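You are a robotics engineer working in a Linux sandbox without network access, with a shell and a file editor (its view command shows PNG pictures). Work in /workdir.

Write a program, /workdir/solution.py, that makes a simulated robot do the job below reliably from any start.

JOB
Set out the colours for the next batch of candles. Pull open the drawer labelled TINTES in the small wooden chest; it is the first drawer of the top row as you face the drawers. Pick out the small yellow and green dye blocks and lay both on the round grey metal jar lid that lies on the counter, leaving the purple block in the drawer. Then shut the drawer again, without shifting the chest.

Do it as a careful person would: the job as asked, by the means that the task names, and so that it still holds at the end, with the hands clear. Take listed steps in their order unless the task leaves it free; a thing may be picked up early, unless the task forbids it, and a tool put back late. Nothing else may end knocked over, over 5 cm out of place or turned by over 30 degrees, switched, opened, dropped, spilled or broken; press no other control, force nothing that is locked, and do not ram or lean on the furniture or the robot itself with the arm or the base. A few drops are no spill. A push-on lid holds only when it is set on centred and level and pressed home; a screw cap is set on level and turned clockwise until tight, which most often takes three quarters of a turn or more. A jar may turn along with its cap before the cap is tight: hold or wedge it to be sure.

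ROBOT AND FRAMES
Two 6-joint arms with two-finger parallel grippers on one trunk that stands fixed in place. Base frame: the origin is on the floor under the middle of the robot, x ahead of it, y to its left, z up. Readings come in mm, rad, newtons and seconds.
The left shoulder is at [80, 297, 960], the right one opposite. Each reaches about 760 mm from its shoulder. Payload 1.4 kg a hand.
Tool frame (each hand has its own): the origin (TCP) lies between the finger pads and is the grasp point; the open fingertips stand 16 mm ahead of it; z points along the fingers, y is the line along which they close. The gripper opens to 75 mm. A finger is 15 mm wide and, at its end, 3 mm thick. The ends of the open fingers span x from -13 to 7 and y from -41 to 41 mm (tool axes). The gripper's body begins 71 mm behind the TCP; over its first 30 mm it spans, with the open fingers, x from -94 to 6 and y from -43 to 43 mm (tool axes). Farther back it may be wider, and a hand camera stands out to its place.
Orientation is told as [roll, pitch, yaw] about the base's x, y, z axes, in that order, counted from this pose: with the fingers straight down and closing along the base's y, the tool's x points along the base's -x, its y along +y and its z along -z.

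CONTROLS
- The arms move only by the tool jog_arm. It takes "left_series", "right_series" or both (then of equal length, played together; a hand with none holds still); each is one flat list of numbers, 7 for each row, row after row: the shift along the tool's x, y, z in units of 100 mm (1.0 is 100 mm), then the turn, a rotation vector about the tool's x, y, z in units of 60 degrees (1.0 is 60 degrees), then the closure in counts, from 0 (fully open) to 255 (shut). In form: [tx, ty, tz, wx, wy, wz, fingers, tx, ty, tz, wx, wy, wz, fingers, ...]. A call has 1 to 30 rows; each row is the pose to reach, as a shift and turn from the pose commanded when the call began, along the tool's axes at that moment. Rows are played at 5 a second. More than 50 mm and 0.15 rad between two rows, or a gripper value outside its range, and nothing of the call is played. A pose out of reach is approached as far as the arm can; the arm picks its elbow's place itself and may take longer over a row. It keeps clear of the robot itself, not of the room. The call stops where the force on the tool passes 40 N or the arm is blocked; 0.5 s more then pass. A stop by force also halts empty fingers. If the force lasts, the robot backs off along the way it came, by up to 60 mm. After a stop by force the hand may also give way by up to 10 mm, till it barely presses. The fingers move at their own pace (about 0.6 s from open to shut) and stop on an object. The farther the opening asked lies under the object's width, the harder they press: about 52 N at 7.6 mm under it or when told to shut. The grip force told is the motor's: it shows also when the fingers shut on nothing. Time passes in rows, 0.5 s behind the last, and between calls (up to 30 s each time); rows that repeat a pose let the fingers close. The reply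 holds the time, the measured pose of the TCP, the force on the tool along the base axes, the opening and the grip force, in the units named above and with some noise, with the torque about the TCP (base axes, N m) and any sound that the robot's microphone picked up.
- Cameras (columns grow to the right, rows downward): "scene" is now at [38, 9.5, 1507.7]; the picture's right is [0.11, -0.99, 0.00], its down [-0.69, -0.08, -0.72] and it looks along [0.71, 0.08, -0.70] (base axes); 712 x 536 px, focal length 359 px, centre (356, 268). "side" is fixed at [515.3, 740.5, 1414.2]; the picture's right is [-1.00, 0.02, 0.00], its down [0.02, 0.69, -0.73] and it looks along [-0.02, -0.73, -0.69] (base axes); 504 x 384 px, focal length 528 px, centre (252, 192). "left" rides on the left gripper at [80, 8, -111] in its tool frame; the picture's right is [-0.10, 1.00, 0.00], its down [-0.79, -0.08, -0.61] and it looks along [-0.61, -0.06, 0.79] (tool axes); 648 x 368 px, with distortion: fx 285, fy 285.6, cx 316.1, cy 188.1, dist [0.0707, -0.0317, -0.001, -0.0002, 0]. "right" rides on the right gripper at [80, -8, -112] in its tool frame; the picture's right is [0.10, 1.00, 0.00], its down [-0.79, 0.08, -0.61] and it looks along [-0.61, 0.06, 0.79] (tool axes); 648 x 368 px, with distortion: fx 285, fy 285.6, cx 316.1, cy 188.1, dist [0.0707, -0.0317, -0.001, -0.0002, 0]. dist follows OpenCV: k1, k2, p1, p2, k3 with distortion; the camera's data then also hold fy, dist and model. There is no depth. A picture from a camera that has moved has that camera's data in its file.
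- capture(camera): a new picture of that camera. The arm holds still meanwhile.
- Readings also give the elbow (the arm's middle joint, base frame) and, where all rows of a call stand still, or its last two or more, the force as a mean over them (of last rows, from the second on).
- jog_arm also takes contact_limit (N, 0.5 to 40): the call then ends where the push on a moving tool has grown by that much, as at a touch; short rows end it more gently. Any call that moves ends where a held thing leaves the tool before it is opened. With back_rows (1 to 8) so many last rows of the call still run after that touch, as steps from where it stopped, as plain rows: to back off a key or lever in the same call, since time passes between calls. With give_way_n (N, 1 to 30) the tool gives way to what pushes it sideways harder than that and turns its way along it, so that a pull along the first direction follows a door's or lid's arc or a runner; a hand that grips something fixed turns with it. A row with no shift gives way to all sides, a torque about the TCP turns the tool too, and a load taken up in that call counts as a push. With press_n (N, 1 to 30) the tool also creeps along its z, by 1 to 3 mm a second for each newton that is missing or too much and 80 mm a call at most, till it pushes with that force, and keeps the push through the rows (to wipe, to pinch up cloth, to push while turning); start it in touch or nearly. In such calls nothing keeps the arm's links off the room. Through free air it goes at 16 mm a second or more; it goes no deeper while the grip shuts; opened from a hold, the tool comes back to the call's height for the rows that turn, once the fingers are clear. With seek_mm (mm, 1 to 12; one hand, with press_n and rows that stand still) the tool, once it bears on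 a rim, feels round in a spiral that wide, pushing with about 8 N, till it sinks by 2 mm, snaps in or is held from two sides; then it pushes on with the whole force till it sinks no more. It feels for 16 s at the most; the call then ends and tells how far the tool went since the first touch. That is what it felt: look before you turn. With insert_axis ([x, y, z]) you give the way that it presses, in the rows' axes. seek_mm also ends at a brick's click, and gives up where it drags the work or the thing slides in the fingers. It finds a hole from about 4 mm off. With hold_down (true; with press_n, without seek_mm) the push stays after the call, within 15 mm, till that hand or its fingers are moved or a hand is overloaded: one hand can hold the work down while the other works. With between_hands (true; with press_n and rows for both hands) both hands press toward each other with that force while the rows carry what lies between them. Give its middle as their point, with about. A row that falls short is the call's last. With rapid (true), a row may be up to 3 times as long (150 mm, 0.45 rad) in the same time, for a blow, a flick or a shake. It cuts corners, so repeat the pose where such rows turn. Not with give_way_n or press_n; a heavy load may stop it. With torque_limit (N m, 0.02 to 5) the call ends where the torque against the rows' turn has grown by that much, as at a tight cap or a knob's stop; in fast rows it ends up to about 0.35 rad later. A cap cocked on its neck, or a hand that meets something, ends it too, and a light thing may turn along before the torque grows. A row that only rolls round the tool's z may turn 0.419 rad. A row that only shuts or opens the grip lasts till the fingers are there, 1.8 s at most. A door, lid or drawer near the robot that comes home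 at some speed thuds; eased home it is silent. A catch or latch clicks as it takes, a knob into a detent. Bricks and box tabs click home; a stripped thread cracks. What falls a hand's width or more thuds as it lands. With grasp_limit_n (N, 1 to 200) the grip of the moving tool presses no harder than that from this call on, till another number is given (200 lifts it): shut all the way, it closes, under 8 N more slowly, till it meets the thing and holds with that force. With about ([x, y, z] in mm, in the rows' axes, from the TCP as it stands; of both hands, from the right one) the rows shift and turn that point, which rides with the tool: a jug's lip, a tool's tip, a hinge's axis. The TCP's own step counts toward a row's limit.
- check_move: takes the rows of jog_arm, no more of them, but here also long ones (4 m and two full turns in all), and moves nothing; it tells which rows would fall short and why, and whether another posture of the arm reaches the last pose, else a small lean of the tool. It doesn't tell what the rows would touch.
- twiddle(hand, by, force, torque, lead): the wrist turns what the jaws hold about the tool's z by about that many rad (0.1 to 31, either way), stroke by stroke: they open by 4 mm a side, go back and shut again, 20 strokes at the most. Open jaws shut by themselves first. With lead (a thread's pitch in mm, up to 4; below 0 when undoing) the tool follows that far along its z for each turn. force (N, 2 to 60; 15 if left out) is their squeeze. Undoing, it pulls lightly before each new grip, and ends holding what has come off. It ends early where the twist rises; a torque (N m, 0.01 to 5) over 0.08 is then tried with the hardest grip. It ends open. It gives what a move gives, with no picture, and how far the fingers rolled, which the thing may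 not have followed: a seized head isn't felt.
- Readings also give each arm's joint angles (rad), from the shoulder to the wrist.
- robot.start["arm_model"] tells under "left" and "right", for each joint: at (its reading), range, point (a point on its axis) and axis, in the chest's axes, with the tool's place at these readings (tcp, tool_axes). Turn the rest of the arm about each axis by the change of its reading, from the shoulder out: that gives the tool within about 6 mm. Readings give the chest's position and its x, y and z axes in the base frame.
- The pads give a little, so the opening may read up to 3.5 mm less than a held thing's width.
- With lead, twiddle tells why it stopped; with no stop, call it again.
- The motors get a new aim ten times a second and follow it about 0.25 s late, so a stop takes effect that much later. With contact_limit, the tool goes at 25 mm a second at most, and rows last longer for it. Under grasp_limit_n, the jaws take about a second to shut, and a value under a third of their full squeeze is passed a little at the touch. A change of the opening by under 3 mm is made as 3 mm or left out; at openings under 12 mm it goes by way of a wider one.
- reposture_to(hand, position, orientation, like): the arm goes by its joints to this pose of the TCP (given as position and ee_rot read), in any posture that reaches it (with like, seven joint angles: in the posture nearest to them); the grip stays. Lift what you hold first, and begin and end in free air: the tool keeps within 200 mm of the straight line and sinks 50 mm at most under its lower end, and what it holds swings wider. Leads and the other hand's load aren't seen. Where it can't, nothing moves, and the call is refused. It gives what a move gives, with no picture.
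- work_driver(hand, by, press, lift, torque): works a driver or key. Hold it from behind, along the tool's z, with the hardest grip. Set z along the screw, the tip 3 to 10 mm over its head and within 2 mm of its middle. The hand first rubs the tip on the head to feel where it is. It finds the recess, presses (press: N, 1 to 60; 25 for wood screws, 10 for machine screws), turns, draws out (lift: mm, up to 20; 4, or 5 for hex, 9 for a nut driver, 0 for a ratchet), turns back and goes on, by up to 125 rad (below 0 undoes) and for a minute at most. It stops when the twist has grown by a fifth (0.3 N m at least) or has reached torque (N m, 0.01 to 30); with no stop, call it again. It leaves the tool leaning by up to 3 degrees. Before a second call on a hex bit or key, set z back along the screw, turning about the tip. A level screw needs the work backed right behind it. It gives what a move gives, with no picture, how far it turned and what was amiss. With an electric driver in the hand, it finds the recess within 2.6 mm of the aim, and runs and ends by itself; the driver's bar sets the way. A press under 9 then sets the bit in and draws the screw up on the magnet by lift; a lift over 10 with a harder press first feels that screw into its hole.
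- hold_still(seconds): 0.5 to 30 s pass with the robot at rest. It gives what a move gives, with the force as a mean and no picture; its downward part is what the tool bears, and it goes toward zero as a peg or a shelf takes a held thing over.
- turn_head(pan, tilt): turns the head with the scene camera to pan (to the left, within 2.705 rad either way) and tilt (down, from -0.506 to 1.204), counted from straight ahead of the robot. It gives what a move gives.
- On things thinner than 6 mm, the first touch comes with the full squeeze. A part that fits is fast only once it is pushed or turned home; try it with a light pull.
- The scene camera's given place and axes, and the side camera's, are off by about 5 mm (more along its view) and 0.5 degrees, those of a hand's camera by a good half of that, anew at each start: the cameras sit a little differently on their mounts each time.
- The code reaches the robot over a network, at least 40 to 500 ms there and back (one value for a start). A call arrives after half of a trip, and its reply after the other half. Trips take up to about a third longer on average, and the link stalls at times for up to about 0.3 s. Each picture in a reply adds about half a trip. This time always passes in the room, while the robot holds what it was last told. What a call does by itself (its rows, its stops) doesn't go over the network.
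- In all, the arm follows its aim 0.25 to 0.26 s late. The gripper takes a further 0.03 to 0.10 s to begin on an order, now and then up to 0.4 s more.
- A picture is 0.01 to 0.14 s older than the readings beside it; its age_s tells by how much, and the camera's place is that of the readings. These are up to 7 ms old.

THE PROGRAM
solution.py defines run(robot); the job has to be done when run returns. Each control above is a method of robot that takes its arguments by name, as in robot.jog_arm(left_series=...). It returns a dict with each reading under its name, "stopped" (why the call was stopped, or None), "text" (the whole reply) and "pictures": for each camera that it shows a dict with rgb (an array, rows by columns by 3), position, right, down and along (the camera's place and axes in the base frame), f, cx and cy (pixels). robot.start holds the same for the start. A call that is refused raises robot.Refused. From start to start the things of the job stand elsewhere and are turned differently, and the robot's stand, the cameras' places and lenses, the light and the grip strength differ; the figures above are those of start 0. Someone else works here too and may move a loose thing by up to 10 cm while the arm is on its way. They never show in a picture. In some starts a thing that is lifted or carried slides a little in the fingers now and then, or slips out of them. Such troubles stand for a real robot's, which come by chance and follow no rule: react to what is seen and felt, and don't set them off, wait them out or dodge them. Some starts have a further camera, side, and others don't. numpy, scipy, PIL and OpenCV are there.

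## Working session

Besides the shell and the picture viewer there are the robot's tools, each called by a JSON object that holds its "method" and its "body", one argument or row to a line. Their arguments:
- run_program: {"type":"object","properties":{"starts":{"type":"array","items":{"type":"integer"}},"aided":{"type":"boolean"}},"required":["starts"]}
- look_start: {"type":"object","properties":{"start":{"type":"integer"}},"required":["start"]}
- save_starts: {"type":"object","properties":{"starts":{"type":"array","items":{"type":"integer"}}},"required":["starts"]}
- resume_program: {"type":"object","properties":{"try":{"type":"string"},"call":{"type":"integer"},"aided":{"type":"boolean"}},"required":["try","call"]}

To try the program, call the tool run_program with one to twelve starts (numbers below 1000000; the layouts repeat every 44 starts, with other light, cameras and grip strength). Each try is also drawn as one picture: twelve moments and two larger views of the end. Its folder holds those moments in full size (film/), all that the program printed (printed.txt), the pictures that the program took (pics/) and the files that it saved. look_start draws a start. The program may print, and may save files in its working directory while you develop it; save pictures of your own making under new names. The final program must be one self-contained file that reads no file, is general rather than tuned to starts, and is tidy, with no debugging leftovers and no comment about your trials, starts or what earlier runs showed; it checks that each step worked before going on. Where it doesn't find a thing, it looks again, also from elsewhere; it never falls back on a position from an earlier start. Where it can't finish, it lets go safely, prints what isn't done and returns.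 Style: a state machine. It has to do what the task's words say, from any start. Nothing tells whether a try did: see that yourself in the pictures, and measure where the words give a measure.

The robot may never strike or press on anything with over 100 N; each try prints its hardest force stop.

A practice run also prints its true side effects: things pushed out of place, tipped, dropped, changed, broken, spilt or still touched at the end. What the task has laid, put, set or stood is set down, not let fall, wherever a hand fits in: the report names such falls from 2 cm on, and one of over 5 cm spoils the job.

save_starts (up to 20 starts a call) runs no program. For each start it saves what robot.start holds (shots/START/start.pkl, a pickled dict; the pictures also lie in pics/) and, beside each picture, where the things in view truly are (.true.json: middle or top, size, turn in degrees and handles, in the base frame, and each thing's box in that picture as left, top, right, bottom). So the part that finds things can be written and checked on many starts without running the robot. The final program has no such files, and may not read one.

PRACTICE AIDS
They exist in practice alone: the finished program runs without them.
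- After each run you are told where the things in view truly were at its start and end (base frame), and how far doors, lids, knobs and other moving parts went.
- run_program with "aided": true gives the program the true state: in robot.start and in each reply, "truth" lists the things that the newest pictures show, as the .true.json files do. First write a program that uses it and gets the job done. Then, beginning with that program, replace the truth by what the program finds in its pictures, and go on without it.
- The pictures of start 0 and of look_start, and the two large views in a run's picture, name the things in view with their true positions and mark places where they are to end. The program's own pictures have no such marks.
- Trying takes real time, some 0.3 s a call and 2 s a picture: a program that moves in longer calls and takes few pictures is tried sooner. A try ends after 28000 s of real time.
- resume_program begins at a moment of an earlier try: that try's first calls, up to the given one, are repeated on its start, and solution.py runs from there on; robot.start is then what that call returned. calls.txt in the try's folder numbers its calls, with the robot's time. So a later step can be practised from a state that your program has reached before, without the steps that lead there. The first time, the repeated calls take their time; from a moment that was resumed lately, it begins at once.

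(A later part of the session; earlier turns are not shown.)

View /tmp/o.png

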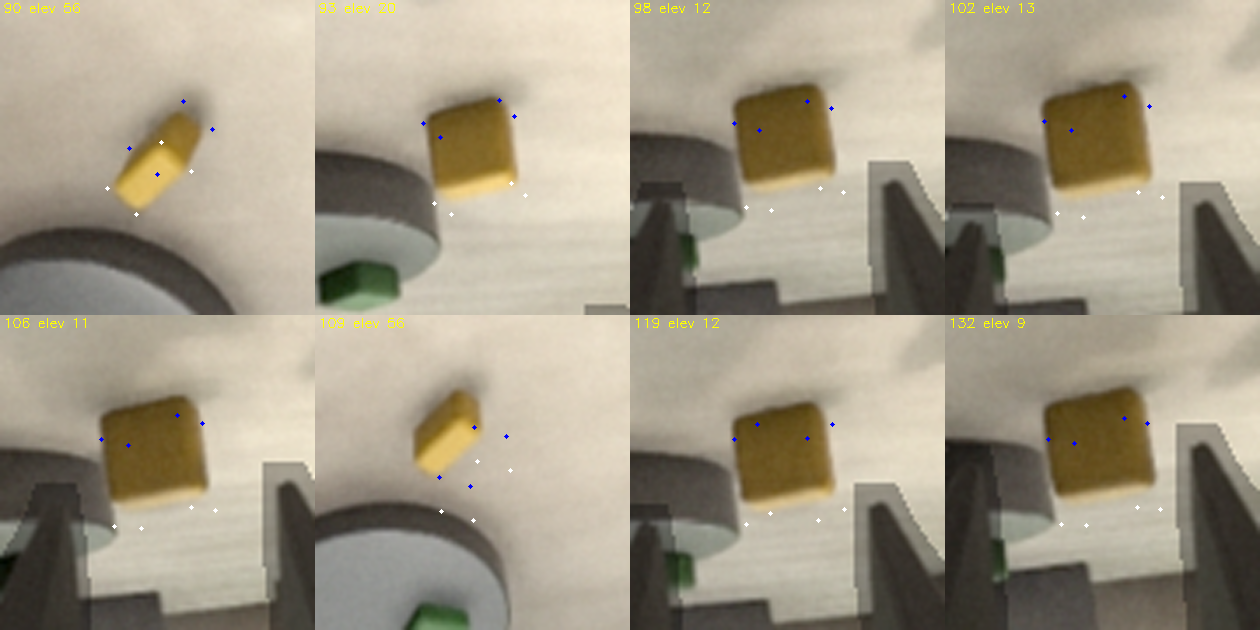

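```bash
cd /workdir && ls src && wc -l src/* && cat src/a_base.py src/d_things.py
```

```text
a_base.py
b_chest.py
c_hand.py
d_things.py
e_chain.py
f_room.py
g_arm.py
h_plan.py
i_job.py
z_debug.py
  134 src/a_base.py
  201 src/b_chest.py
   62 src/c_hand.py
  169 src/d_things.py
   43 src/e_chain.py
  186 src/f_room.py
  221 src/g_arm.py
  268 src/h_plan.py
  393 src/i_job.py
   85 src/z_debug.py
 1762 total
"""Opens the TINTES drawer, lays the yellow and the green dye block on the jar lid and shuts the drawer.

The chest is the reference for everything. Its outline is matched in every picture, which tells where the cameras and
hands truly are and how far the drawer stands open; the lid and the blocks are then measured in the same pictures.
Lengths are in mm and angles in rad, but for the degrees of `hand_axes`. The state machine is `Job`, at the end.
"""
from collections import Counter, namedtuple
from copy import copy
from enum import Enum, auto

import cv2
import numpy as np
from scipy.spatial.transform import Rotation

UP = np.array([0.0, 0.0, 1.0])
FINGERS_DOWN = np.diag([-1.0, 1.0, -1.0])


def turn(rotvec):
    rotvec = np.array(rotvec, float)
    return Rotation.from_rotvec(rotvec.reshape(-1, 3)).as_matrix().reshape(rotvec.shape + (3,))


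def turn_between(a, b):
    """Rotation vector that takes the axes a to the axes b."""
    return Rotation.from_matrix(b @ a.swapaxes(-1, -2)).as_rotvec()


def hand_axes(yaw, pitch, roll=0.0):
    """Tool axes for a heading, a lean about the closing line (below 0: forward) and a slope of that line."""
    angles = np.stack(np.broadcast_arrays(yaw, roll, pitch), -1)
    axes = Rotation.from_euler("ZXY", angles.reshape(-1, 3), degrees=True).as_matrix()
    return axes.reshape(angles.shape + (3,)) @ FINGERS_DOWN


def unit(v):
    return v / np.maximum(np.linalg.norm(v, axis=-1, keepdims=True), 1e-9)


def along(rows, marks, places):
    """The rows, which stand at these marks, interpolated at other places."""
    return np.stack([np.interp(places, marks, column) for column in rows.T], -1)


def combinations(*ranges):
    return np.stack(np.meshgrid(*ranges, indexing="ij"), -1).reshape(-1, len(ranges)).T.astype(float)


class Pose:
    """A frame, or an array of frames: the origin p and the axes, the columns of R."""

    def __init__(self, p, R):
        p, R = np.asarray(p, float), np.asarray(R, float)
        shape = np.broadcast_shapes(p.shape[:-1], R.shape[:-2])
        self.p, self.R = np.broadcast_to(p, shape + (3,)), np.broadcast_to(R, shape + (3, 3))

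    def __getitem__(self, index):
        return Pose(self.p[index], self.R[index])

    def __matmul__(self, other):
        return Pose(self.p + (self.R @ other.p[..., None])[..., 0], self.R @ other.R)

    def inverse(self):
        return Pose(-self.R.T @ self.p, self.R.T)

    def outward(self, points):
        origin = self.p if self.p.ndim == 1 else self.p[..., None, :]
        return np.asarray(points, float) @ self.R.swapaxes(-1, -2) + origin

    def inward(self, points):
        return (np.asarray(points, float) - self.p) @ self.R

    def shifted(self, by):
        return Pose(self.p + by, self.R)

    def nudged(self, d):
        return Pose(self.p + d[..., :3], turn(d[..., 3:6]) @ self.R)

    def way_to(self, other):
        return np.concatenate([other.p - self.p, turn_between(self.R, other.R)], -1)


class View:
    """A picture with its lens; pose is the camera's (x right, y down, z along)."""

    def __init__(self, picture):
        self.rgb = np.asarray(picture["rgb"], np.float32)
        u, _, v = np.linalg.svd(np.array([picture["right"], picture["down"], picture["along"]], float).T)
        self.pose = Pose(picture["position"], u @ v)
        self.f = np.array([picture["f"], picture.get("fy", picture["f"])], float)
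        self.centre = np.array([picture["cx"], picture["cy"]], float) - 0.5
        self.dist = np.array(picture.get("dist", np.zeros(5)), float)
        self.free = np.ones(self.rgb.shape[:2], np.float32)

    def distort(self, xy):
        k1, k2, p1, p2, k3 = self.dist[:5]
        x, y = xy[..., 0], xy[..., 1]
        r2 = np.minimum(x * x + y * y, 2.5)
        gain = 1 + r2 * (k1 + r2 * (k2 + r2 * k3))
        return np.stack([x * gain + 2 * p1 * x * y + p2 * (r2 + 2 * x * x),
                         y * gain + p1 * (r2 + 2 * y * y) + 2 * p2 * x * y], -1)

    def project(self, points, pose=None):
        q = (pose or self.pose).inward(points)
        uv = self.distort(q[..., :2] / np.maximum(q[..., 2:], 1.0)) * self.f + self.centre
        return np.where(q[..., 2:] > 15, uv, -1e4)

    def rays(self, uv, pose=None):
        seen = (np.asarray(uv, float) - self.centre) / self.f
        xy = seen
        for _ in range(6):
            xy = xy + seen - self.distort(xy)
        return unit(np.concatenate([xy, np.ones_like(xy[..., :1])], -1)) @ (pose or self.pose).R.T

    def on_level(self, uv, z):
        """Where the rays through these pixels meet the height z."""
        d = self.rays(uv)
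        return self.pose.p + d * ((z - self.pose.p[2]) / np.minimum(d[..., 2:], -1e-3))

    def sees(self, uv):
        return sample(self.free, uv) > 0.99


def sample(image, uv):
    """Bilinear values of an image at any array of pixel places; 0 outside it."""
    flat = np.asarray(uv, np.float32).reshape(-1, 2)
    padded = np.zeros((max(1, -(-len(flat) // 1024)) * 1024, 2), np.float32)
    padded[:len(flat)] = flat
    values = cv2.remap(image, padded.reshape(-1, 1024, 2), None, cv2.INTER_LINEAR)
    return values.reshape((-1,) + image.shape[2:])[:len(flat)].reshape(np.shape(uv)[:-1] + image.shape[2:])


def blur(image, sigma):
    return cv2.GaussianBlur(image, (0, 0), sigma)


LID_RADIUS, LID_HEIGHT = 35.7, 12.0
BLOCK_WIDTH, BLOCK_HEIGHT = 14.0, 8.0
FLAT = np.array([BLOCK_WIDTH, BLOCK_WIDTH, BLOCK_HEIGHT])
ON_EDGE = np.array([BLOCK_WIDTH, BLOCK_HEIGHT, BLOCK_WIDTH])
CORNERS = np.array([(x, y, z) for x in (-0.5, 0.5) for y in (-0.5, 0.5) for z in (-0.5, 0.5)])


def circle(count):
    angles = np.arange(count) * 2 * np.pi / count
    return np.c_[np.cos(angles), np.sin(angles), 0 * angles]


def level_grid(centre, half, step):
    """Points of a level square grid, as rows along x and columns along y."""
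    x, y = np.meshgrid(*(np.arange(-h, h + step / 2, step) for h in np.broadcast_to(half, 2)), indexing="ij")
    return np.dstack([x, y, 0 * x]) + centre


def search_chest(view, opening):
    """The likeliest poses of the chest in a wide picture: wood where it should be, none on the labels or around."""
    rgb = blur(view.rgb, 0.6)
    wood = blur((woodness(rgb).clip(0, 0.35) - 0.05) * (rgb[..., 0] > 1.1 * rgb[..., 1]), 1.2)
    inside = [(x, y, 162) for x in (15, 75, 135) for y in np.linspace(-150, 150, 6)]
    inside += [(-4, y, z) for y in np.linspace(-145, 145, 4) for z in (18, 95)]
    labels = [(-4 - opening * (c == r == 1), c * COLUMN + y, 60 + r * ROW)
              for c in (-1, 0, 1) for r in (0, 1) for y in (-22, 22)]
    outside = [(x, y, z) for x, z in ((-35, 0), (168, 162)) for y in np.linspace(-150, 150, 6)]
    outside += [(x, y, z) for x, z in ((0, 10), (140, 162)) for y in (-185, 185)]
    places = level_grid([560, -100, COUNTER_Z], [320, 500], 8.0).reshape(-1, 3)
    found = []
    for yaw in np.radians(np.arange(-42, 43, 6)):
        axes, score = turn(UP * yaw), 0
        for points, weight in ((inside, 1.0), (labels, -0.5), (outside, -0.5)):
            score += weight * sample(wood, view.project(places[:, None] + np.array(points) @ axes.T)).mean(1)
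        found.append((score.max(), Pose(places[score.argmax()], axes)))
    return [pose for _, pose in sorted(found, key=lambda item: -item[0])[:4]]


def match_from_afar(view, chest, opening):
    """Matches the chest, whose place on the counter is only roughly known, to a picture of the scene camera."""
    pose = chest.inverse() @ view.pose
    slides = np.array([[10, 0, 0, 0, 0, 0, 0], [0, 10, 0, 0, 0, 0, 0], 0.05 * np.r_[np.cross(UP, pose.p), UP, 0]])
    spread = slides.T @ slides + np.diag([5, 5, 6, 0.009, 0.009, 0.009, 1.5]) ** 2
    return Match(view, pose, opening, spread)


def bare_counter(view, grid, lid, shown):
    """Which points of a level grid show plain counter that runs on unbroken from the lid's surroundings."""
    rgb = np.log(sample(blur(view.rgb, 0.8), view.project(grid)) + 15)
    known, away = shown(grid), np.linalg.norm((grid - lid)[..., :2], axis=-1)
    around = known & (away > 50) & (away < 90)
    off = rgb - np.median(rgb[around], 0)
    light = off.mean(-1)
    edges = np.hypot(*np.gradient(blur(light, 1.0))) / np.linalg.norm(grid[1, 0] - grid[0, 0])
    plain = known & (np.abs(light) < 0.9) & (np.ptp(off, axis=-1) < 0.2) & (edges < 0.012)
    patches = cv2.connectedComponents(cv2.erode(np.uint8(plain), np.ones((3, 3))), connectivity=4)[1]
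    sizes = np.bincount(patches[around], minlength=2)
    return patches == 1 + sizes[1:].argmax()


def faces_eye(points, spokes, eye):
    """Whether the lid's wall, which looks along the spokes at these points, is turned to the eye."""
    return (unit(eye - points) * spokes).sum(-1) > 0.15


def search_lid(view, centre, half, shown):
    """The place near `centre` that looks most like the grey round lid, and how much (0 to 1)."""
    step, rim = 2.0, int(LID_RADIUS / 2) + 3
    top, picture = level_grid(centre, np.add(half, rim * step), step), blur(view.rgb, 0.7)
    rows, columns = top.shape[0] - 2 * rim, top.shape[1] - 2 * rim
    score, seen, spokes = np.zeros((rows, columns)), np.zeros((rows, columns)), circle(48)
    for grid in (top - UP * LID_HEIGHT, top):
        rgb = blur(sample(picture, view.project(grid)), 0.7)
        known = cv2.erode(shown(grid).astype(np.float32), np.ones((3, 3)))
        slope = np.dstack(np.gradient(np.log(rgb.mean(-1) + 15)))
        slope /= np.linalg.norm(slope, axis=-1, keepdims=True) + 0.025
        for spoke in spokes:
            i, j = np.round(rim + spoke[:2] * LID_RADIUS / step).astype(int)
            window = np.s_[i:i + rows, j:j + columns]
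            counts = known[window] * (grid is top or faces_eye(grid[window], spoke, view.pose.p))
            score += counts * (np.abs(slope[window] @ spoke[:2]) - np.abs(slope[window] @ [spoke[1], -spoke[0]]))
            seen += counts
    colourful = blur((rgb.max(-1) - rgb.min(-1)) / (rgb.max(-1) + 20), 6)[rim:rim + rows, rim:rim + columns]
    score = score / np.maximum(seen, 0.8 * len(spokes)) - 2 * np.maximum(colourful - 0.25, 0)
    i, j = np.unravel_index(score.argmax(), score.shape)
    return top[i + rim, j + rim], score[i, j]


def fit_lid(view, top, height_spread, shown):
    """Fits the lid's outline to the picture: the middle of its top, and the share of the outline in view found."""
    start, spokes = np.array(top, float), circle(60)
    edges = spokes * LID_RADIUS
    edges[faces_eye(top + edges, spokes, view.pose.p), 2] = -LID_HEIGHT
    tangents = np.cross(UP, spokes)
    weight = np.diag(1 / np.array([10, 10, height_spread]) ** 2)
    size = view.f[0] * LID_RADIUS / np.linalg.norm(top - view.pose.p)
    for reach in np.maximum(np.round(size * np.array([0.1, 0.07, 0.05, 0, 0])), 2):
        points = top + edges
        uv, visible = view.project(points), shown(points)
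        normal = unit((view.project(points + tangents) - uv)[:, ::-1] * [1, -1])
        offset, strength = edge_offsets(view, uv, normal, reach)
        rows = np.stack([((view.project(points + axis) - uv) * normal).sum(1) for axis in np.eye(3)], 1)
        trust, step = np.clip((strength - 0.04) / 0.12, 0, 1) * visible, np.zeros(3)
        for _ in range(5):
            w = trust / (1 + (2 * (offset - rows @ step) / reach) ** 2) ** 2
            step = np.linalg.solve((rows.T * w) @ rows + weight, (rows.T * w) @ offset - weight @ (top - start))
        top = top + step
    return top, ((trust > 0.2) & (np.abs(offset - rows @ step) < 1.0)).sum() / max(visible.sum(), 30)


def dye_share(rgb, colour):
    """How much each pixel has this block's colour, from 0 to 1; the chest's wood has none of the three."""
    red, green, blue = np.moveaxis(rgb / (rgb.max(-1, keepdims=True) + 8), -1, 0)
    greener, redder = green - 0.55 * blue - 0.45 * red, red - green
    signs = {"yellow": [greener / 0.12, redder / 0.04 + 1.5, (red - blue) / 0.15 - 1],
             "green": [greener / 0.15, -redder / 0.08 - 0.5],
             "purple": [-greener / 0.12 - 0.3]}
    return np.clip(signs[colour], 0, 1).prod(0)


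def search_block(view, colour, floor, allowed, shown):
    """The point of the level grid `floor` on which this block seems to lie, and how clearly (0 to 1)."""
    top = floor + UP * BLOCK_HEIGHT
    step = np.linalg.norm(floor[1, 0] - floor[0, 0])
    known = shown(top).astype(np.float32)
    share = sample(dye_share(blur(view.rgb, 0.8), colour), view.project(top)) * known
    x, y = np.mgrid[-14:15, -14:15] * step
    core, ring = np.hypot(x, y) < 7, (np.hypot(x, y) > 12) & (np.hypot(x, y) < 18)
    means = [cv2.filter2D(share, -1, np.float32(k / k.sum()), borderType=cv2.BORDER_CONSTANT)
             / np.maximum(cv2.filter2D(known, -1, np.float32(k / k.sum()), borderType=cv2.BORDER_CONSTANT), least)
             for k, least in ((core, 0.5), (ring, 0.25))]
    score = (means[0] - means[1]) * allowed
    best = np.unravel_index(score.argmax(), score.shape)
    return floor[best], score[best]


def fit_block(view, colour, foot, shown):
    """Fits a block that lies near `foot`, flat or on edge: its pose, its size, and how much of its top was seen."""
    step, half = 0.5, 40
    grid = level_grid(foot + UP * BLOCK_HEIGHT, 2 * half * step, step)
    known = cv2.erode(shown(grid[::2, ::2]).astype(np.float32), np.ones((3, 3)))
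    known = cv2.resize(known, grid.shape[:2])
    rgb = sample(blur(view.rgb, 0.6), view.project(grid))
    dye = np.abs(rgb @ [-0.45, 1, -0.55]) * np.clip(4 * dye_share(rgb, colour), 0, 1)
    away = np.linalg.norm(grid[..., :2] - foot[:2], axis=-1)
    core, around = dye[(away < 7) & (known > 0.5)], dye[(away > 13) & (known > 0.5)]
    if min(len(core), len(around)) < 20:
        return None, FLAT, 0.0
    low = np.median(around)
    own = np.float32(np.clip(2 * (dye - low) / max(np.percentile(core, 70) - low, 1.0) - 1, -1, 1) * known)
    slant = (foot - view.pose.p)[:2] / (view.pose.p[2] - foot[2])
    best = (-np.inf,)
    for size, yaws, handicap in ((FLAT, range(0, 90, 3), 0), (ON_EDGE, range(0, 180, 6), 80)):
        for yaw in np.radians(yaws):
            corners = (CORNERS * (size - [1.4, 1.4, 0])) @ turn(UP * yaw).T + UP * (size[2] / 2 - BLOCK_HEIGHT)
            flat = ((corners[:, :2] + corners[:, 2:] * slant) / step + half)[:, ::-1]
            whole, top = np.zeros((2, 2 * half + 1, 2 * half + 1), np.float32)
            for mask, outline in ((whole, flat), (top, flat[1::2])):
                cv2.fillConvexPoly(mask, cv2.convexHull(np.int32(outline * 16)), 1, shift=4)
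            on_top = cv2.matchTemplate(own, top, cv2.TM_CCORR)
            score = on_top + 0.7 * cv2.matchTemplate(own.clip(0), whole - top, cv2.TM_CCORR) - handicap
            score[away[half:-half, half:-half] > 11] = -np.inf
            at = np.unravel_index(score.argmax(), score.shape)
            if score[at] > best[0]:
                middle = grid[at[0] + half, at[1] + half] + UP * (size[2] / 2 - BLOCK_HEIGHT)
                best = (score[at], Pose(middle, turn(UP * yaw)), size, on_top[at] / top.sum())
    return best[1:]
```

```bash
cd /workdir && cat src/f_room.py src/i_job.py
```

```text
class Solid:
    """A box, or an upright cylinder, about the origin of its pose."""

    def __init__(self, pose, size, cylinder=False):
        self.pose, self.size, self.cylinder = pose, np.array(size, float), cylinder

    @classmethod
    def between(cls, low, high, frame=Pose(np.zeros(3), np.eye(3))):
        return cls(Pose(frame.outward(np.add(low, high) / 2), frame.R), np.subtract(high, low))

    def corners(self):
        return self.pose.outward(CORNERS * self.size)

    def top(self):
        return self.pose.p[2] + self.size[2] / 2

    def foot(self):
        return self.pose.p - UP * self.size[2] / 2

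    def distance(self, points):
        x, y, z = np.abs(np.float32(self.pose.R.T) @ np.float32(points - self.pose.p).reshape(-1, 3).T)
        if self.cylinder:
            x, y = np.hypot(x, y), 0 * y
        x, y, z = (v - float(s) / 2 for v, s in zip((x, y, z), self.size))
        outside = np.sqrt(x.clip(0) ** 2 + y.clip(0) ** 2 + z.clip(0) ** 2)
        return (outside + np.maximum(np.maximum(x, y), z).clip(None, 0)).reshape(np.shape(points)[:-1])


ROBOT_TABLE = Solid.between([-400, -600, 0], [163, 600, 846])
ROBOT_PARTS = [ROBOT_TABLE, Solid(Pose([0, 0, 1200], np.eye(3)), [110, 110, 900], True)]
ROBOT_PARTS += [Solid(Pose(base - 60 * UP, np.eye(3)), [130, 130, 220], True) for base in ARM_BASE.values()]


def mask_table(view):
    """Marks the pixels that the robot's own table hides."""
    rows, columns = view.free.shape
    uv = np.dstack(np.meshgrid(np.arange(0, columns, 4), np.arange(0, rows, 4))) + 1.5
    low, high = ROBOT_TABLE.corners()[[0, -1], None]
    met = cast(view.pose.p, view.rays(uv).reshape(-1, 3), low + COUNTER_Z * UP, high + [14, 0, 7])[1]
    view.free = view.free * cv2.resize(np.float32(met < 0).reshape(uv.shape[:2]), (columns, rows))


def clearance(points, radii, solids):
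    """For each set of spheres, the least distance to any of the solids, counted up to 60 mm."""
    least = np.full(points.shape[:-2], 60.0)
    flat = points.reshape(-1, 3)
    if len(flat):
        low, high = flat.min(0) - 100, flat.max(0) + 100
        for solid in solids:
            corners = solid.corners()
            if (corners.max(0) > low).all() and (corners.min(0) < high).all():
                least = np.minimum(least, (solid.distance(points) - radii).min(-1))
    return least


class Room:
    """What has been seen of the chest, its drawer, the lid, the blocks and the bare counter (base frame)."""

    def __init__(self):
        self.chest = self.lid = self.bare = None
        self.opening, self.opening_spread = 0.0, 1.0
        self.blocks = {}
        self.counter = level_grid([550, 0, COUNTER_Z], [340, 480], 4.0)

    def drawer(self):
        """The frame at the middle of the front end of the drawer's floor."""
        return self.chest @ Pose([-self.opening, DRAWER_Y, DRAWER_FLOOR], np.eye(3))

    def in_drawer(self, point):
        x, y, z = self.drawer().inward(point)
        return 0 < x < 140 and abs(y) < DRAWER_HALF and 0 < z < 20

    def on_lid(self, point):
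        return np.linalg.norm((point - self.lid)[:2]) < LID_RADIUS - 9 and point[2] > self.lid[2]

    def slide_drawer(self, opening, spread):
        for block in self.blocks.values():
            if self.in_drawer(block.pose.p):
                block.pose = block.pose.shifted(self.chest.R[:, 0] * (self.opening - opening))
        self.opening, self.opening_spread = opening, spread

    def solids(self, knob=True):
        """Everything fixed that a hand must keep clear of."""
        found = ROBOT_PARTS + [Solid.between([163, -900, 0], [1200, 900, COUNTER_Z])]
        if self.chest is not None:
            found += [Solid.between(low, high, self.chest) for low, high in zip(*chest_boxes(self.opening, knob))]
        if self.lid is not None:
            size = [2 * LID_RADIUS, 2 * LID_RADIUS, LID_HEIGHT]
            found.append(Solid(Pose(self.lid - UP * LID_HEIGHT / 2, np.eye(3)), size, True))
        return found

    def solids_over(self, foot):
        """The same, with whatever bears a block at `foot` sunk out of the fingertips' way."""
        return [Solid(solid.pose.shifted(-14 * UP), solid.size, solid.cylinder)
                if solid.distance(foot - UP) < 8 and abs(solid.top() - foot[2]) < 8 else solid
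                for solid in self.solids()]

    def hidden(self, eye, points):
        """Which points the chest hides from the eye."""
        origin, boxes = self.chest.inward(eye), chest_boxes(self.opening)
        rays = self.chest.inward(points).reshape(-1, 3) - origin
        first = np.concatenate([cast(origin, unit(rays[i:i + 8000]), *boxes)[0] for i in range(0, len(rays), 8000)])
        return (first < np.linalg.norm(rays, axis=1) - 0.5).reshape(np.shape(points)[:-1])

    def shown_in(self, view):
        return lambda points: view.sees(view.project(points)) & ~self.hidden(view.pose.p, points)

    def bare_margin(self, points):
        """How far the plain counter runs on round the places under these points."""
        cells = (points[..., :2] - self.counter[0, 0, :2]) / (self.counter[1, 1] - self.counter[0, 0])[:2]
        return sample(self.bare, cells[..., ::-1])

    def see_chest(self, view):
        """Finds the chest in a picture of the scene camera, whose pose is then told by the chest's."""
        def best_match(guesses):
            return max((match_from_afar(view, guess, self.opening) for guess in guesses), key=lambda m: m.count)

        mask_table(view)
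        match = None if self.chest is None else best_match([self.chest])
        if match is None or match.share < 0.6:
            match = best_match(search_chest(view, self.opening))
        match = match_from_afar(view, view.pose @ match.pose.inverse(), search_opening(view, match.pose))
        if match.share < 0.7 or match.count < 180:
            return False
        seen = view.pose @ match.pose.inverse()
        ray = seen.p - view.pose.p
        chest = Pose(seen.p + ray * (COUNTER_Z - seen.p[2]) / ray[2],
                     turn(UP * np.arctan2(seen.R[1, 0], seen.R[0, 0])))
        if self.chest is None or np.abs(self.chest.way_to(chest) * [1, 1, 1, 0, 0, 300]).max() > 12:
            self.chest, self.blocks = chest, {}
        view.pose = self.chest @ match.pose
        if abs(match.opening - self.opening) > 2.5:
            self.slide_drawer(max(match.opening, 0.0), 1.5)
        return True

    def see_lid(self, view, near=None, within=0):
        """Finds the lid near a place, or anywhere on the counter in a picture of the scene camera."""
        shown, anywhere = self.shown_in(view), near is None
        centre, half = (self.counter.mean((0, 1)), [300, 380]) if anywhere else (near, within)
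        found = []
        for level in COUNTER_Z + LID_HEIGHT + np.array([0] if anywhere else [-6, -3, 0, 3, 6]):
            rough, score = search_lid(view, np.r_[centre[:2], level], half, shown)
            found.append((score, *fit_lid(view, rough, 1.0 if anywhere else 3.0, shown)))
        score, top, share = max(found, key=lambda item: item[0] + item[2])
        if score < (0.42 if share > 0.75 else 0.5):
            return False
        for block in self.blocks.values():
            if self.lid is not None and self.on_lid(block.pose.p):
                block.pose = block.pose.shifted(top - self.lid)
        self.lid = top
        if anywhere:
            bare = bare_counter(view, self.counter, top, shown)
            step = np.linalg.norm(self.counter[1, 0] - self.counter[0, 0])
            self.bare = cv2.distanceTransform(np.uint8(bare), cv2.DIST_L2, 5) * step
        return True

    def floors(self, near, within):
        """Grids on the surfaces where a block can lie, each with the points of it that count."""
        in_drawer = level_grid([66, 0, 0], [63, DRAWER_HALF], 1.5)
        on_lid, on_counter = level_grid(self.lid, 54, 1.5), level_grid(np.r_[near[:2], COUNTER_Z], within + 20, 2.0)
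        found = [(self.drawer().outward(in_drawer), (in_drawer[..., 0] > 8) & (np.abs(in_drawer[..., 1]) < 39)),
                 (on_lid, np.linalg.norm(on_lid - self.lid, axis=-1) < LID_RADIUS),
                 (on_counter, np.linalg.norm((on_counter - self.lid)[..., :2], axis=-1) > LID_RADIUS + 3),
                 (self.chest.outward(level_grid([75, 0, CHEST_BOX[1][2]], [75, 165], 2.0)), True)]
        found = [(grid, counts & (np.linalg.norm((grid - near)[..., :2], axis=-1) < within)) for grid, counts in found]
        return [(grid, counts) for grid, counts in found if counts.any()]

    def spot_block(self, view, colour, near, within, ruled_out=()):
        """The likeliest foot of this block near a place, and how clearly it shows."""
        found = []
        for grid, counts in self.floors(near, within):
            for place in ruled_out:
                counts = counts & (np.linalg.norm(grid - place, axis=-1) > 25)
            found.append(search_block(view, colour, grid, counts, self.shown_in(view)))
        return max(found, key=lambda item: item[1])

    def see_block(self, view, colour, foot):
        """Notes the block's pose if it lies near `foot` in full view."""
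        shown = self.shown_in(view)
        pose, size, fill = fit_block(view, colour, foot, shown)
        if pose is None or fill < 0.5 or shown(Solid(pose, size).corners()[1::2]).mean() < 0.7:
            return False
        self.blocks[colour] = Solid(pose, size)
        return True


WANTED = ("green", "yellow")
OPEN, SHUT = 97.0, 1.0  # the drawer's travel ends at 100 mm
HEAD_POSES = [(0.0, 0.95), (0.3, 0.85), (-0.3, 0.85)]
KNOB_FORCE, BLOCK_FORCE = 15, 30
PATIENCE, MOST_STEPS = 15, 90


class State(Enum):
    FIND_THINGS = auto()
    OPEN_DRAWER = auto()
    FIND_BLOCK = auto()
    PICK_BLOCK = auto()
    FREE_BLOCK = auto()
    LAY_BLOCK = auto()
    FIND_LID = auto()
    SHUT_DRAWER = auto()
    CHECK_JOB = auto()
    RECOVER = auto()
    GIVE_UP = auto()
    END = auto()


class Job:
    """The state machine: each state is the method of its name, which checks its work and returns the next state."""

    def __init__(self, robot):
        self.link, self.room = Link(robot), Room()
        self.arms = [Arm(self.link, self.room, side) for side in ARM_BASE]
        self.arm, self.colour = self.arms[0], WANTED[0]
        self.laid, self.fallen, self.lost_at = set(), set(), {}
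        self.setbacks, self.doubted, self.lid_stayed = Counter(), False, False

    def run(self):
        state, steps = State.FIND_THINGS, 0
        while state is not State.END:
            steps += 1
            if sum(self.setbacks.values()) > PATIENCE or steps > MOST_STEPS:
                state = State.GIVE_UP
            state = self.attempt(getattr(self, state.name.lower()))

    def attempt(self, step):
        """Runs a step. A setback, or a picture in which nothing can be fitted, leads to RECOVER."""
        try:
            return step()
        except (Setback, ValueError) as trouble:
            self.note(trouble, getattr(trouble, "weight", 1))
            return State.RECOVER

    def note(self, trouble, weight=1):
        print(f"Setback: {trouble}")
        self.setbacks[self.colour] += weight

    def next_state(self):
        if self.arm.held is not None:
            return State.LAY_BLOCK
        missing = [colour for colour in WANTED if colour not in self.laid]
        if not missing:
            return State.SHUT_DRAWER if self.room.opening > SHUT else State.CHECK_JOB
        self.colour = min(missing, key=lambda colour: self.setbacks[colour] // 4)
        block = self.room.blocks.get(self.colour)
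        outside = block is not None and not self.room.in_drawer(block.pose.p)
        return State.FIND_BLOCK if outside or self.room.opening > OPEN - 6 else State.OPEN_DRAWER

    # States

    def find_things(self):
        self.park()
        self.look_from_head()
        for arm in self.arms:
            if arm.view is None:
                try:
                    arm.look()
                except Setback:
                    continue
        return self.next_state()

    def open_drawer(self):
        self.slide_drawer(OPEN)
        return self.next_state()

    def find_block(self):
        room, colour = self.room, self.colour
        for view, near, within in self.views_of(colour):
            if np.linalg.norm(near - room.lid) < 60:
                room.see_lid(view, room.lid, 20)
            foot, score = room.spot_block(view, colour, near, within)
            found = score > 0.35 and room.see_block(view, colour, foot)
            if score > 0.35 and not found:
                view = self.survey(level_grid(foot + UP * BLOCK_HEIGHT, 12, 6))
                found = room.see_block(view, colour, room.spot_block(view, colour, foot, 30)[0])
            if found:
                break
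        else:
            room.blocks.pop(colour, None)
            raise Setback(f"the {colour} block is nowhere to be seen", weight=3)
        block = room.blocks[colour]
        if room.on_lid(block.pose.p) and colour not in self.fallen:
            self.laid.add(colour)
            return self.next_state()
        for other in ("green", "yellow", "purple"):
            if other != colour:
                foot, score = room.spot_block(view, other, block.pose.p, 70)
                if score > 0.5 and not room.see_block(view, other, foot) and other not in room.blocks:
                    room.blocks[other] = Solid(Pose(foot + UP * BLOCK_HEIGHT / 2, np.eye(3)), FLAT)
        return State.PICK_BLOCK

    def pick_block(self):
        room, colour = self.room, self.colour
        plan = plan_pick(self.arms, room, colour)
        if room.in_drawer(room.blocks[colour].pose.p) and room.opening < OPEN - (3 if plan is None else 6):
            return State.OPEN_DRAWER
        self.fallen.discard(colour)
        if plan is None:
            return State.FREE_BLOCK
        arm, goal = plan.arm, self.approach_block(plan)
        if goal is None:
            return State.FIND_BLOCK
        arm.touch_down(goal)
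        arm.grip(0, BLOCK_FORCE)
        room.opening_spread = 2.0
        if not 5 < arm.gap() < BLOCK_WIDTH + 1.5:
            arm.grip(plan.gap)
            self.back_out()
            self.note(f"the fingers missed the {colour} block")
            return State.FIND_BLOCK
        arm.held = held_as(room.blocks.pop(colour), arm.pose())
        self.back_out()
        self.check_hold()
        return State.LAY_BLOCK

    def free_block(self):
        room, colour = self.room, self.colour
        block = room.blocks[colour]
        if room.on_lid(block.pose.p):
            return State.FIND_BLOCK
        plan, stroke = plan_drag(self.arms, room, colour)
        goal = self.approach_block(plan)
        if goal is not None:
            pressed = goal.shifted(-2 * TOUCH * UP)
            plan.arm.follow(pressed, GENTLE)
            plan.arm.follow(pressed.shifted(np.linspace(0, stroke, 5)[1:]), GENTLE)
            block.pose, room.opening_spread = block.pose.shifted(stroke / 2), 3.0
            self.back_out()
        return State.FIND_BLOCK

    def lay_block(self):
        room, arm = self.room, self.arm
        plan, planned = plan_laying(arm, room, lid_spots(room)), room.lid

        def track(view):
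            expected = room.shown_in(view)(planned + LID_RADIUS * circle(16)).mean() > 0.6 and not self.lid_stayed
            return room.lid - planned if room.see_lid(view, planned, 26) or not expected else None

        by_other = min(lid_placings(other, room)[1].min(initial=np.inf) for other in self.arms)
        if plan is None or plan.cost > by_other + HAND_OVER + 2.5:
            self.lay_on_counter()
        elif not self.set_down(plan, track):
            return State.FIND_LID
        self.lid_stayed = False
        return self.next_state()

    def find_lid(self):
        room, before = self.room, self.room.lid
        if not room.see_lid(self.arm.look(), before, 130):
            if not room.see_lid(self.survey(before + 110 * circle(8)), before, 130):
                self.park()
                self.look_from_head()
        self.lid_stayed = np.linalg.norm(room.lid - before) < 6
        return self.next_state()

    def shut_drawer(self):
        self.slide_drawer(0.0)
        return self.next_state()

    def check_job(self):
        room = self.room
        self.park()
        view = self.look_from_head()
        unseen = {colour for colour in WANTED if room.spot_block(view, colour, room.lid, LID_RADIUS - 5)[1] < 0.3}
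        if unseen and not self.doubted:
            self.laid, self.doubted = self.laid - unseen, True
            return self.next_state()
        if room.opening > SHUT + 2:
            return State.SHUT_DRAWER
        print("Done: the yellow and the green block lie on the lid, and the drawer is shut.")
        return State.END

    def recover(self):
        arm, room = self.arm, self.room
        if arm.held is not None and arm.gap() < 5:
            arm.held, self.lost_at[self.colour] = None, arm.pose().p
            self.fallen.add(self.colour)
        if arm.held is None and arm.fingers == 255:
            arm.grip(max(arm.gap(), BLOCK_WIDTH) + LET_GO)
        if room.chest is not None:
            self.back_out()
        return State.FIND_THINGS

    def give_up(self):
        def empty_hand():
            if self.arm.held is not None:
                self.lay_on_counter()

        def shut_drawer():
            if self.arm.held is None and self.room.opening > SHUT + 2:
                self.slide_drawer(0.0)

        for step in (self.recover, empty_hand, shut_drawer, self.recover, self.park):
            self.attempt(step)
        left = [f"the {colour} block is not on the lid" for colour in WANTED if colour not in self.laid]
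        left += ["the drawer is not shut"] * int(self.room.opening > SHUT + 2)
        print("Not done:", "; ".join(left) or "the last check")
        return State.END

    # Looking

    def look_from_head(self):
        """Finds the chest and the lid with the scene camera, turning the head until both are seen."""
        missing = "chest"
        for pan, tilt in HEAD_POSES:
            self.link.call("turn_head", pan=pan, tilt=tilt)
            view = self.link.picture("scene")
            if self.room.see_chest(view):
                missing = "lid"
                if self.room.see_lid(view):
                    return view
        raise Setback(f"the scene camera does not find the {missing}")

    def survey(self, points):
        arm, tool = plan_view([self.arm] if self.arm.held else self.arms, self.room, points.reshape(-1, 3))
        self.travel(arm, tool)
        return arm.look()

    def views_of(self, colour):
        """Views in which the block may show, the likeliest first, each with where to search it."""
        room = self.room
        if colour in room.blocks:
            block = room.blocks[colour]
            if room.on_lid(block.pose.p) and np.linalg.norm(self.arm.pose().p - room.lid) < 110:
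                yield self.arm.look(), block.pose.p, 25
            yield self.survey(level_grid(block.foot() + UP * BLOCK_HEIGHT, 20, 8)), block.pose.p, 70
        if colour not in self.lost_at or room.in_drawer(np.r_[self.lost_at[colour][:2], room.drawer().p[2] + 1]):
            yield from self.views_of_drawer()
        self.park()
        view, near, tried = self.look_from_head(), self.lost_at.get(colour, room.lid), []
        for within in (150, 420, 420):
            foot, score = room.spot_block(view, colour, near, within, tried)
            if score > 0.2:
                tried.append(foot)
                yield self.survey(level_grid(foot + UP * BLOCK_HEIGHT, 20, 8)), foot, 70
        yield from self.views_of_drawer()
        for place in (near, room.lid, room.chest.outward([-50, DRAWER_Y, 0]), room.chest.outward([75, 215, 0])):
            yield self.survey(level_grid(np.r_[place[:2], COUNTER_Z + BLOCK_HEIGHT], 60, 20)), place, 160

    def views_of_drawer(self):
        room = self.room
        unseen = room.drawer().outward(level_grid([60, 0, BLOCK_HEIGHT], [44, 32], 8).reshape(-1, 3))
        for _ in range(3):
            if len(unseen) > 3 and room.opening > 50:
                view = self.survey(unseen)
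                yield view, room.drawer().outward([60, 0, 0]), 75
                unseen = unseen[~room.shown_in(view)(unseen)]

    # Moving

    def travel(self, arm, goal):
        """Takes one arm through free air, after the other has made room."""
        other = self.arms[arm is self.arms[0]]
        if goal is not PARK[arm.side]:
            self.park([other])
        self.arm = arm if other.held is None else other
        in_the_way = Solid(other.pose().shifted([20, 0, 110]), [230, 130, 260])
        arm.glide(route(arm, goal, self.room.solids() + [in_the_way]), SWIFT)

    def park(self, arms=None):
        for arm in arms or sorted(self.arms, key=lambda arm: arm is not self.arm):
            if np.linalg.norm(arm.pose().p - PARK[arm.side].p) > 30:
                self.travel(arm, PARK[arm.side])

    def approach(self, plan, track, last_stops):
        """Goes in along the plan's way by stops (step, tolerance), looking and correcting at each. `track` tells from
        a view how far the goal has moved, or None. Returns the goal, or None with the hand back in free air."""
        arm, way, shift = plan.arm, plan.way, np.zeros(3)
        if arm.held is None:
            arm.grip(plan.gap)
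        self.travel(arm, way[-1])
        here = len(way.p) - 1
        for stop, tolerance in [(here, 8.0)] + [(8, 5.0)] * (here > 12) + last_stops:
            if stop < here:
                arm.follow(way[stop:here][::-1].shifted(shift), STEADY if stop > 2 else GENTLE)
            here = stop
            for _ in range(3):
                arm.settle(way[stop].shifted(shift), tolerance / 2)
                shift = track(arm.look())
                if shift is None or np.linalg.norm(shift) > 14 or not arm.reaches(way.shifted(shift), -0.05).all():
                    return self.back_out()
                if arm.miss(way[stop].shifted(shift)) < tolerance:
                    break
            if arm.miss(way[stop].shifted(shift)) > tolerance + 3:
                raise Setback(f"the {arm.side} hand does not get where it should")
        return way[0].shifted(shift)

    def approach_block(self, plan):
        room, colour = self.room, self.colour
        planned = room.blocks[colour].pose.p

        def track(view):
            block = room.blocks[colour]
            if not room.see_block(view, colour, block.foot()) and room.shown_in(view)(block.corners()[1::2]).all():
                if room.spot_block(view, colour, block.pose.p, 12)[1] < 0.25:
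                    return None
            return room.blocks[colour].pose.p - planned

        return self.approach(plan, track, [(3, 2.0), (1, 2.0)])

    def back_out(self):
        """Brings the hand out into free air, unless it is there already."""
        arm, room = self.arm, self.room
        solids = room.solids() + list(room.blocks.values())
        if arm.clearance(arm.pose(), arm.gap(), solids, arm.held) < CLEAR - 4:
            way = way_out(arm, arm.pose(), arm.gap(), solids, arm.held)
            if way is None:
                arm.glide(arm.joints() + np.radians([0, -8, 0, 0, 0, 0]), STEADY)
            else:
                arm.follow(way[1:], STEADY)

    def slide_drawer(self, opening):
        """Takes the knob, slides the drawer to this opening by stages that are checked in pictures, and lets go."""
        room, inward = self.room, self.room.chest.R[:, 0]
        plan, planned = plan_knob(self.arms, room, opening), room.opening
        if plan is None:
            raise Setback("no hand can reach the knob")
        arm = plan.arm
        if self.approach(plan, lambda view: inward * (planned - room.opening), [(3, 2.0), (0, 2.0)]) is None:
            return
        arm.grip(0, KNOB_FORCE)
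        if not 11 < arm.gap() < 21:
            raise Setback("the fingers missed the knob")
        rail, drag = arm.pose(), 0.0
        goal, tolerance = (opening, 2.0) if opening else (-0.4, SHUT)
        for _ in range(6):
            left = goal - room.opening
            if abs(left) < tolerance or opening and left < 0:
                break
            far, before = abs(left) > 14, arm.pose().p
            stroke = np.sign(left) * ((min(abs(left) - 8, 48) if far else abs(left)) + drag)
            rail = rail.shifted(inward * ((before - rail.p) @ inward))
            arm.follow(rail.shifted(-np.linspace(0, stroke, 6)[1:, None] * inward), STEADY if far else GENTLE / 2)
            gone = (before - arm.pose().p) @ inward
            drag = np.clip(abs(stroke) - abs(gone), 0, 7)
            room.slide_drawer(room.opening + gone, 2.0)
            arm.look()
            if arm.gap() < 11:
                raise Setback("the drawer did not follow the hand")
        arm.grip(KNOB_GAP)
        self.back_out()
        arm.look()

    def check_hold(self):
        if self.arm.gap() < 5:
            raise Setback(f"the {self.colour} block has slipped out of the fingers")

    def lay_on_counter(self):
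        """Lays the held block where either arm can take it."""
        for spot in hand_over_spots(self.arms, self.room):
            plan = plan_laying(self.arm, self.room, spot[None])
            if plan is not None and self.set_down(plan, lambda view: np.zeros(3)):
                return
        raise Setback(f"there is no place for the {self.colour} block")

    def set_down(self, plan, track):
        """Brings the held block down as planned and lets go of it; tells whether it got there."""
        arm, room = self.arm, self.room
        goal = self.approach(plan, track, [(3, 4.0)])
        if goal is None:
            return False
        arm.touch_down(goal)
        self.check_hold()
        pose = arm.pose() @ arm.held.pose
        arm.grip(plan.gap)
        arm.held, self.lost_at[self.colour], level = None, pose.p, COUNTER_Z
        if room.on_lid(pose.p):
            self.laid, level = set(), room.lid[2]
        room.blocks[self.colour] = Solid(Pose(np.r_[pose.p[:2], level + BLOCK_HEIGHT / 2],
                                              turn(UP * np.arctan2(pose.R[1, 0], pose.R[0, 0]))), FLAT)
        self.back_out()
        return True


def run(robot):
    Job(robot).run()
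```

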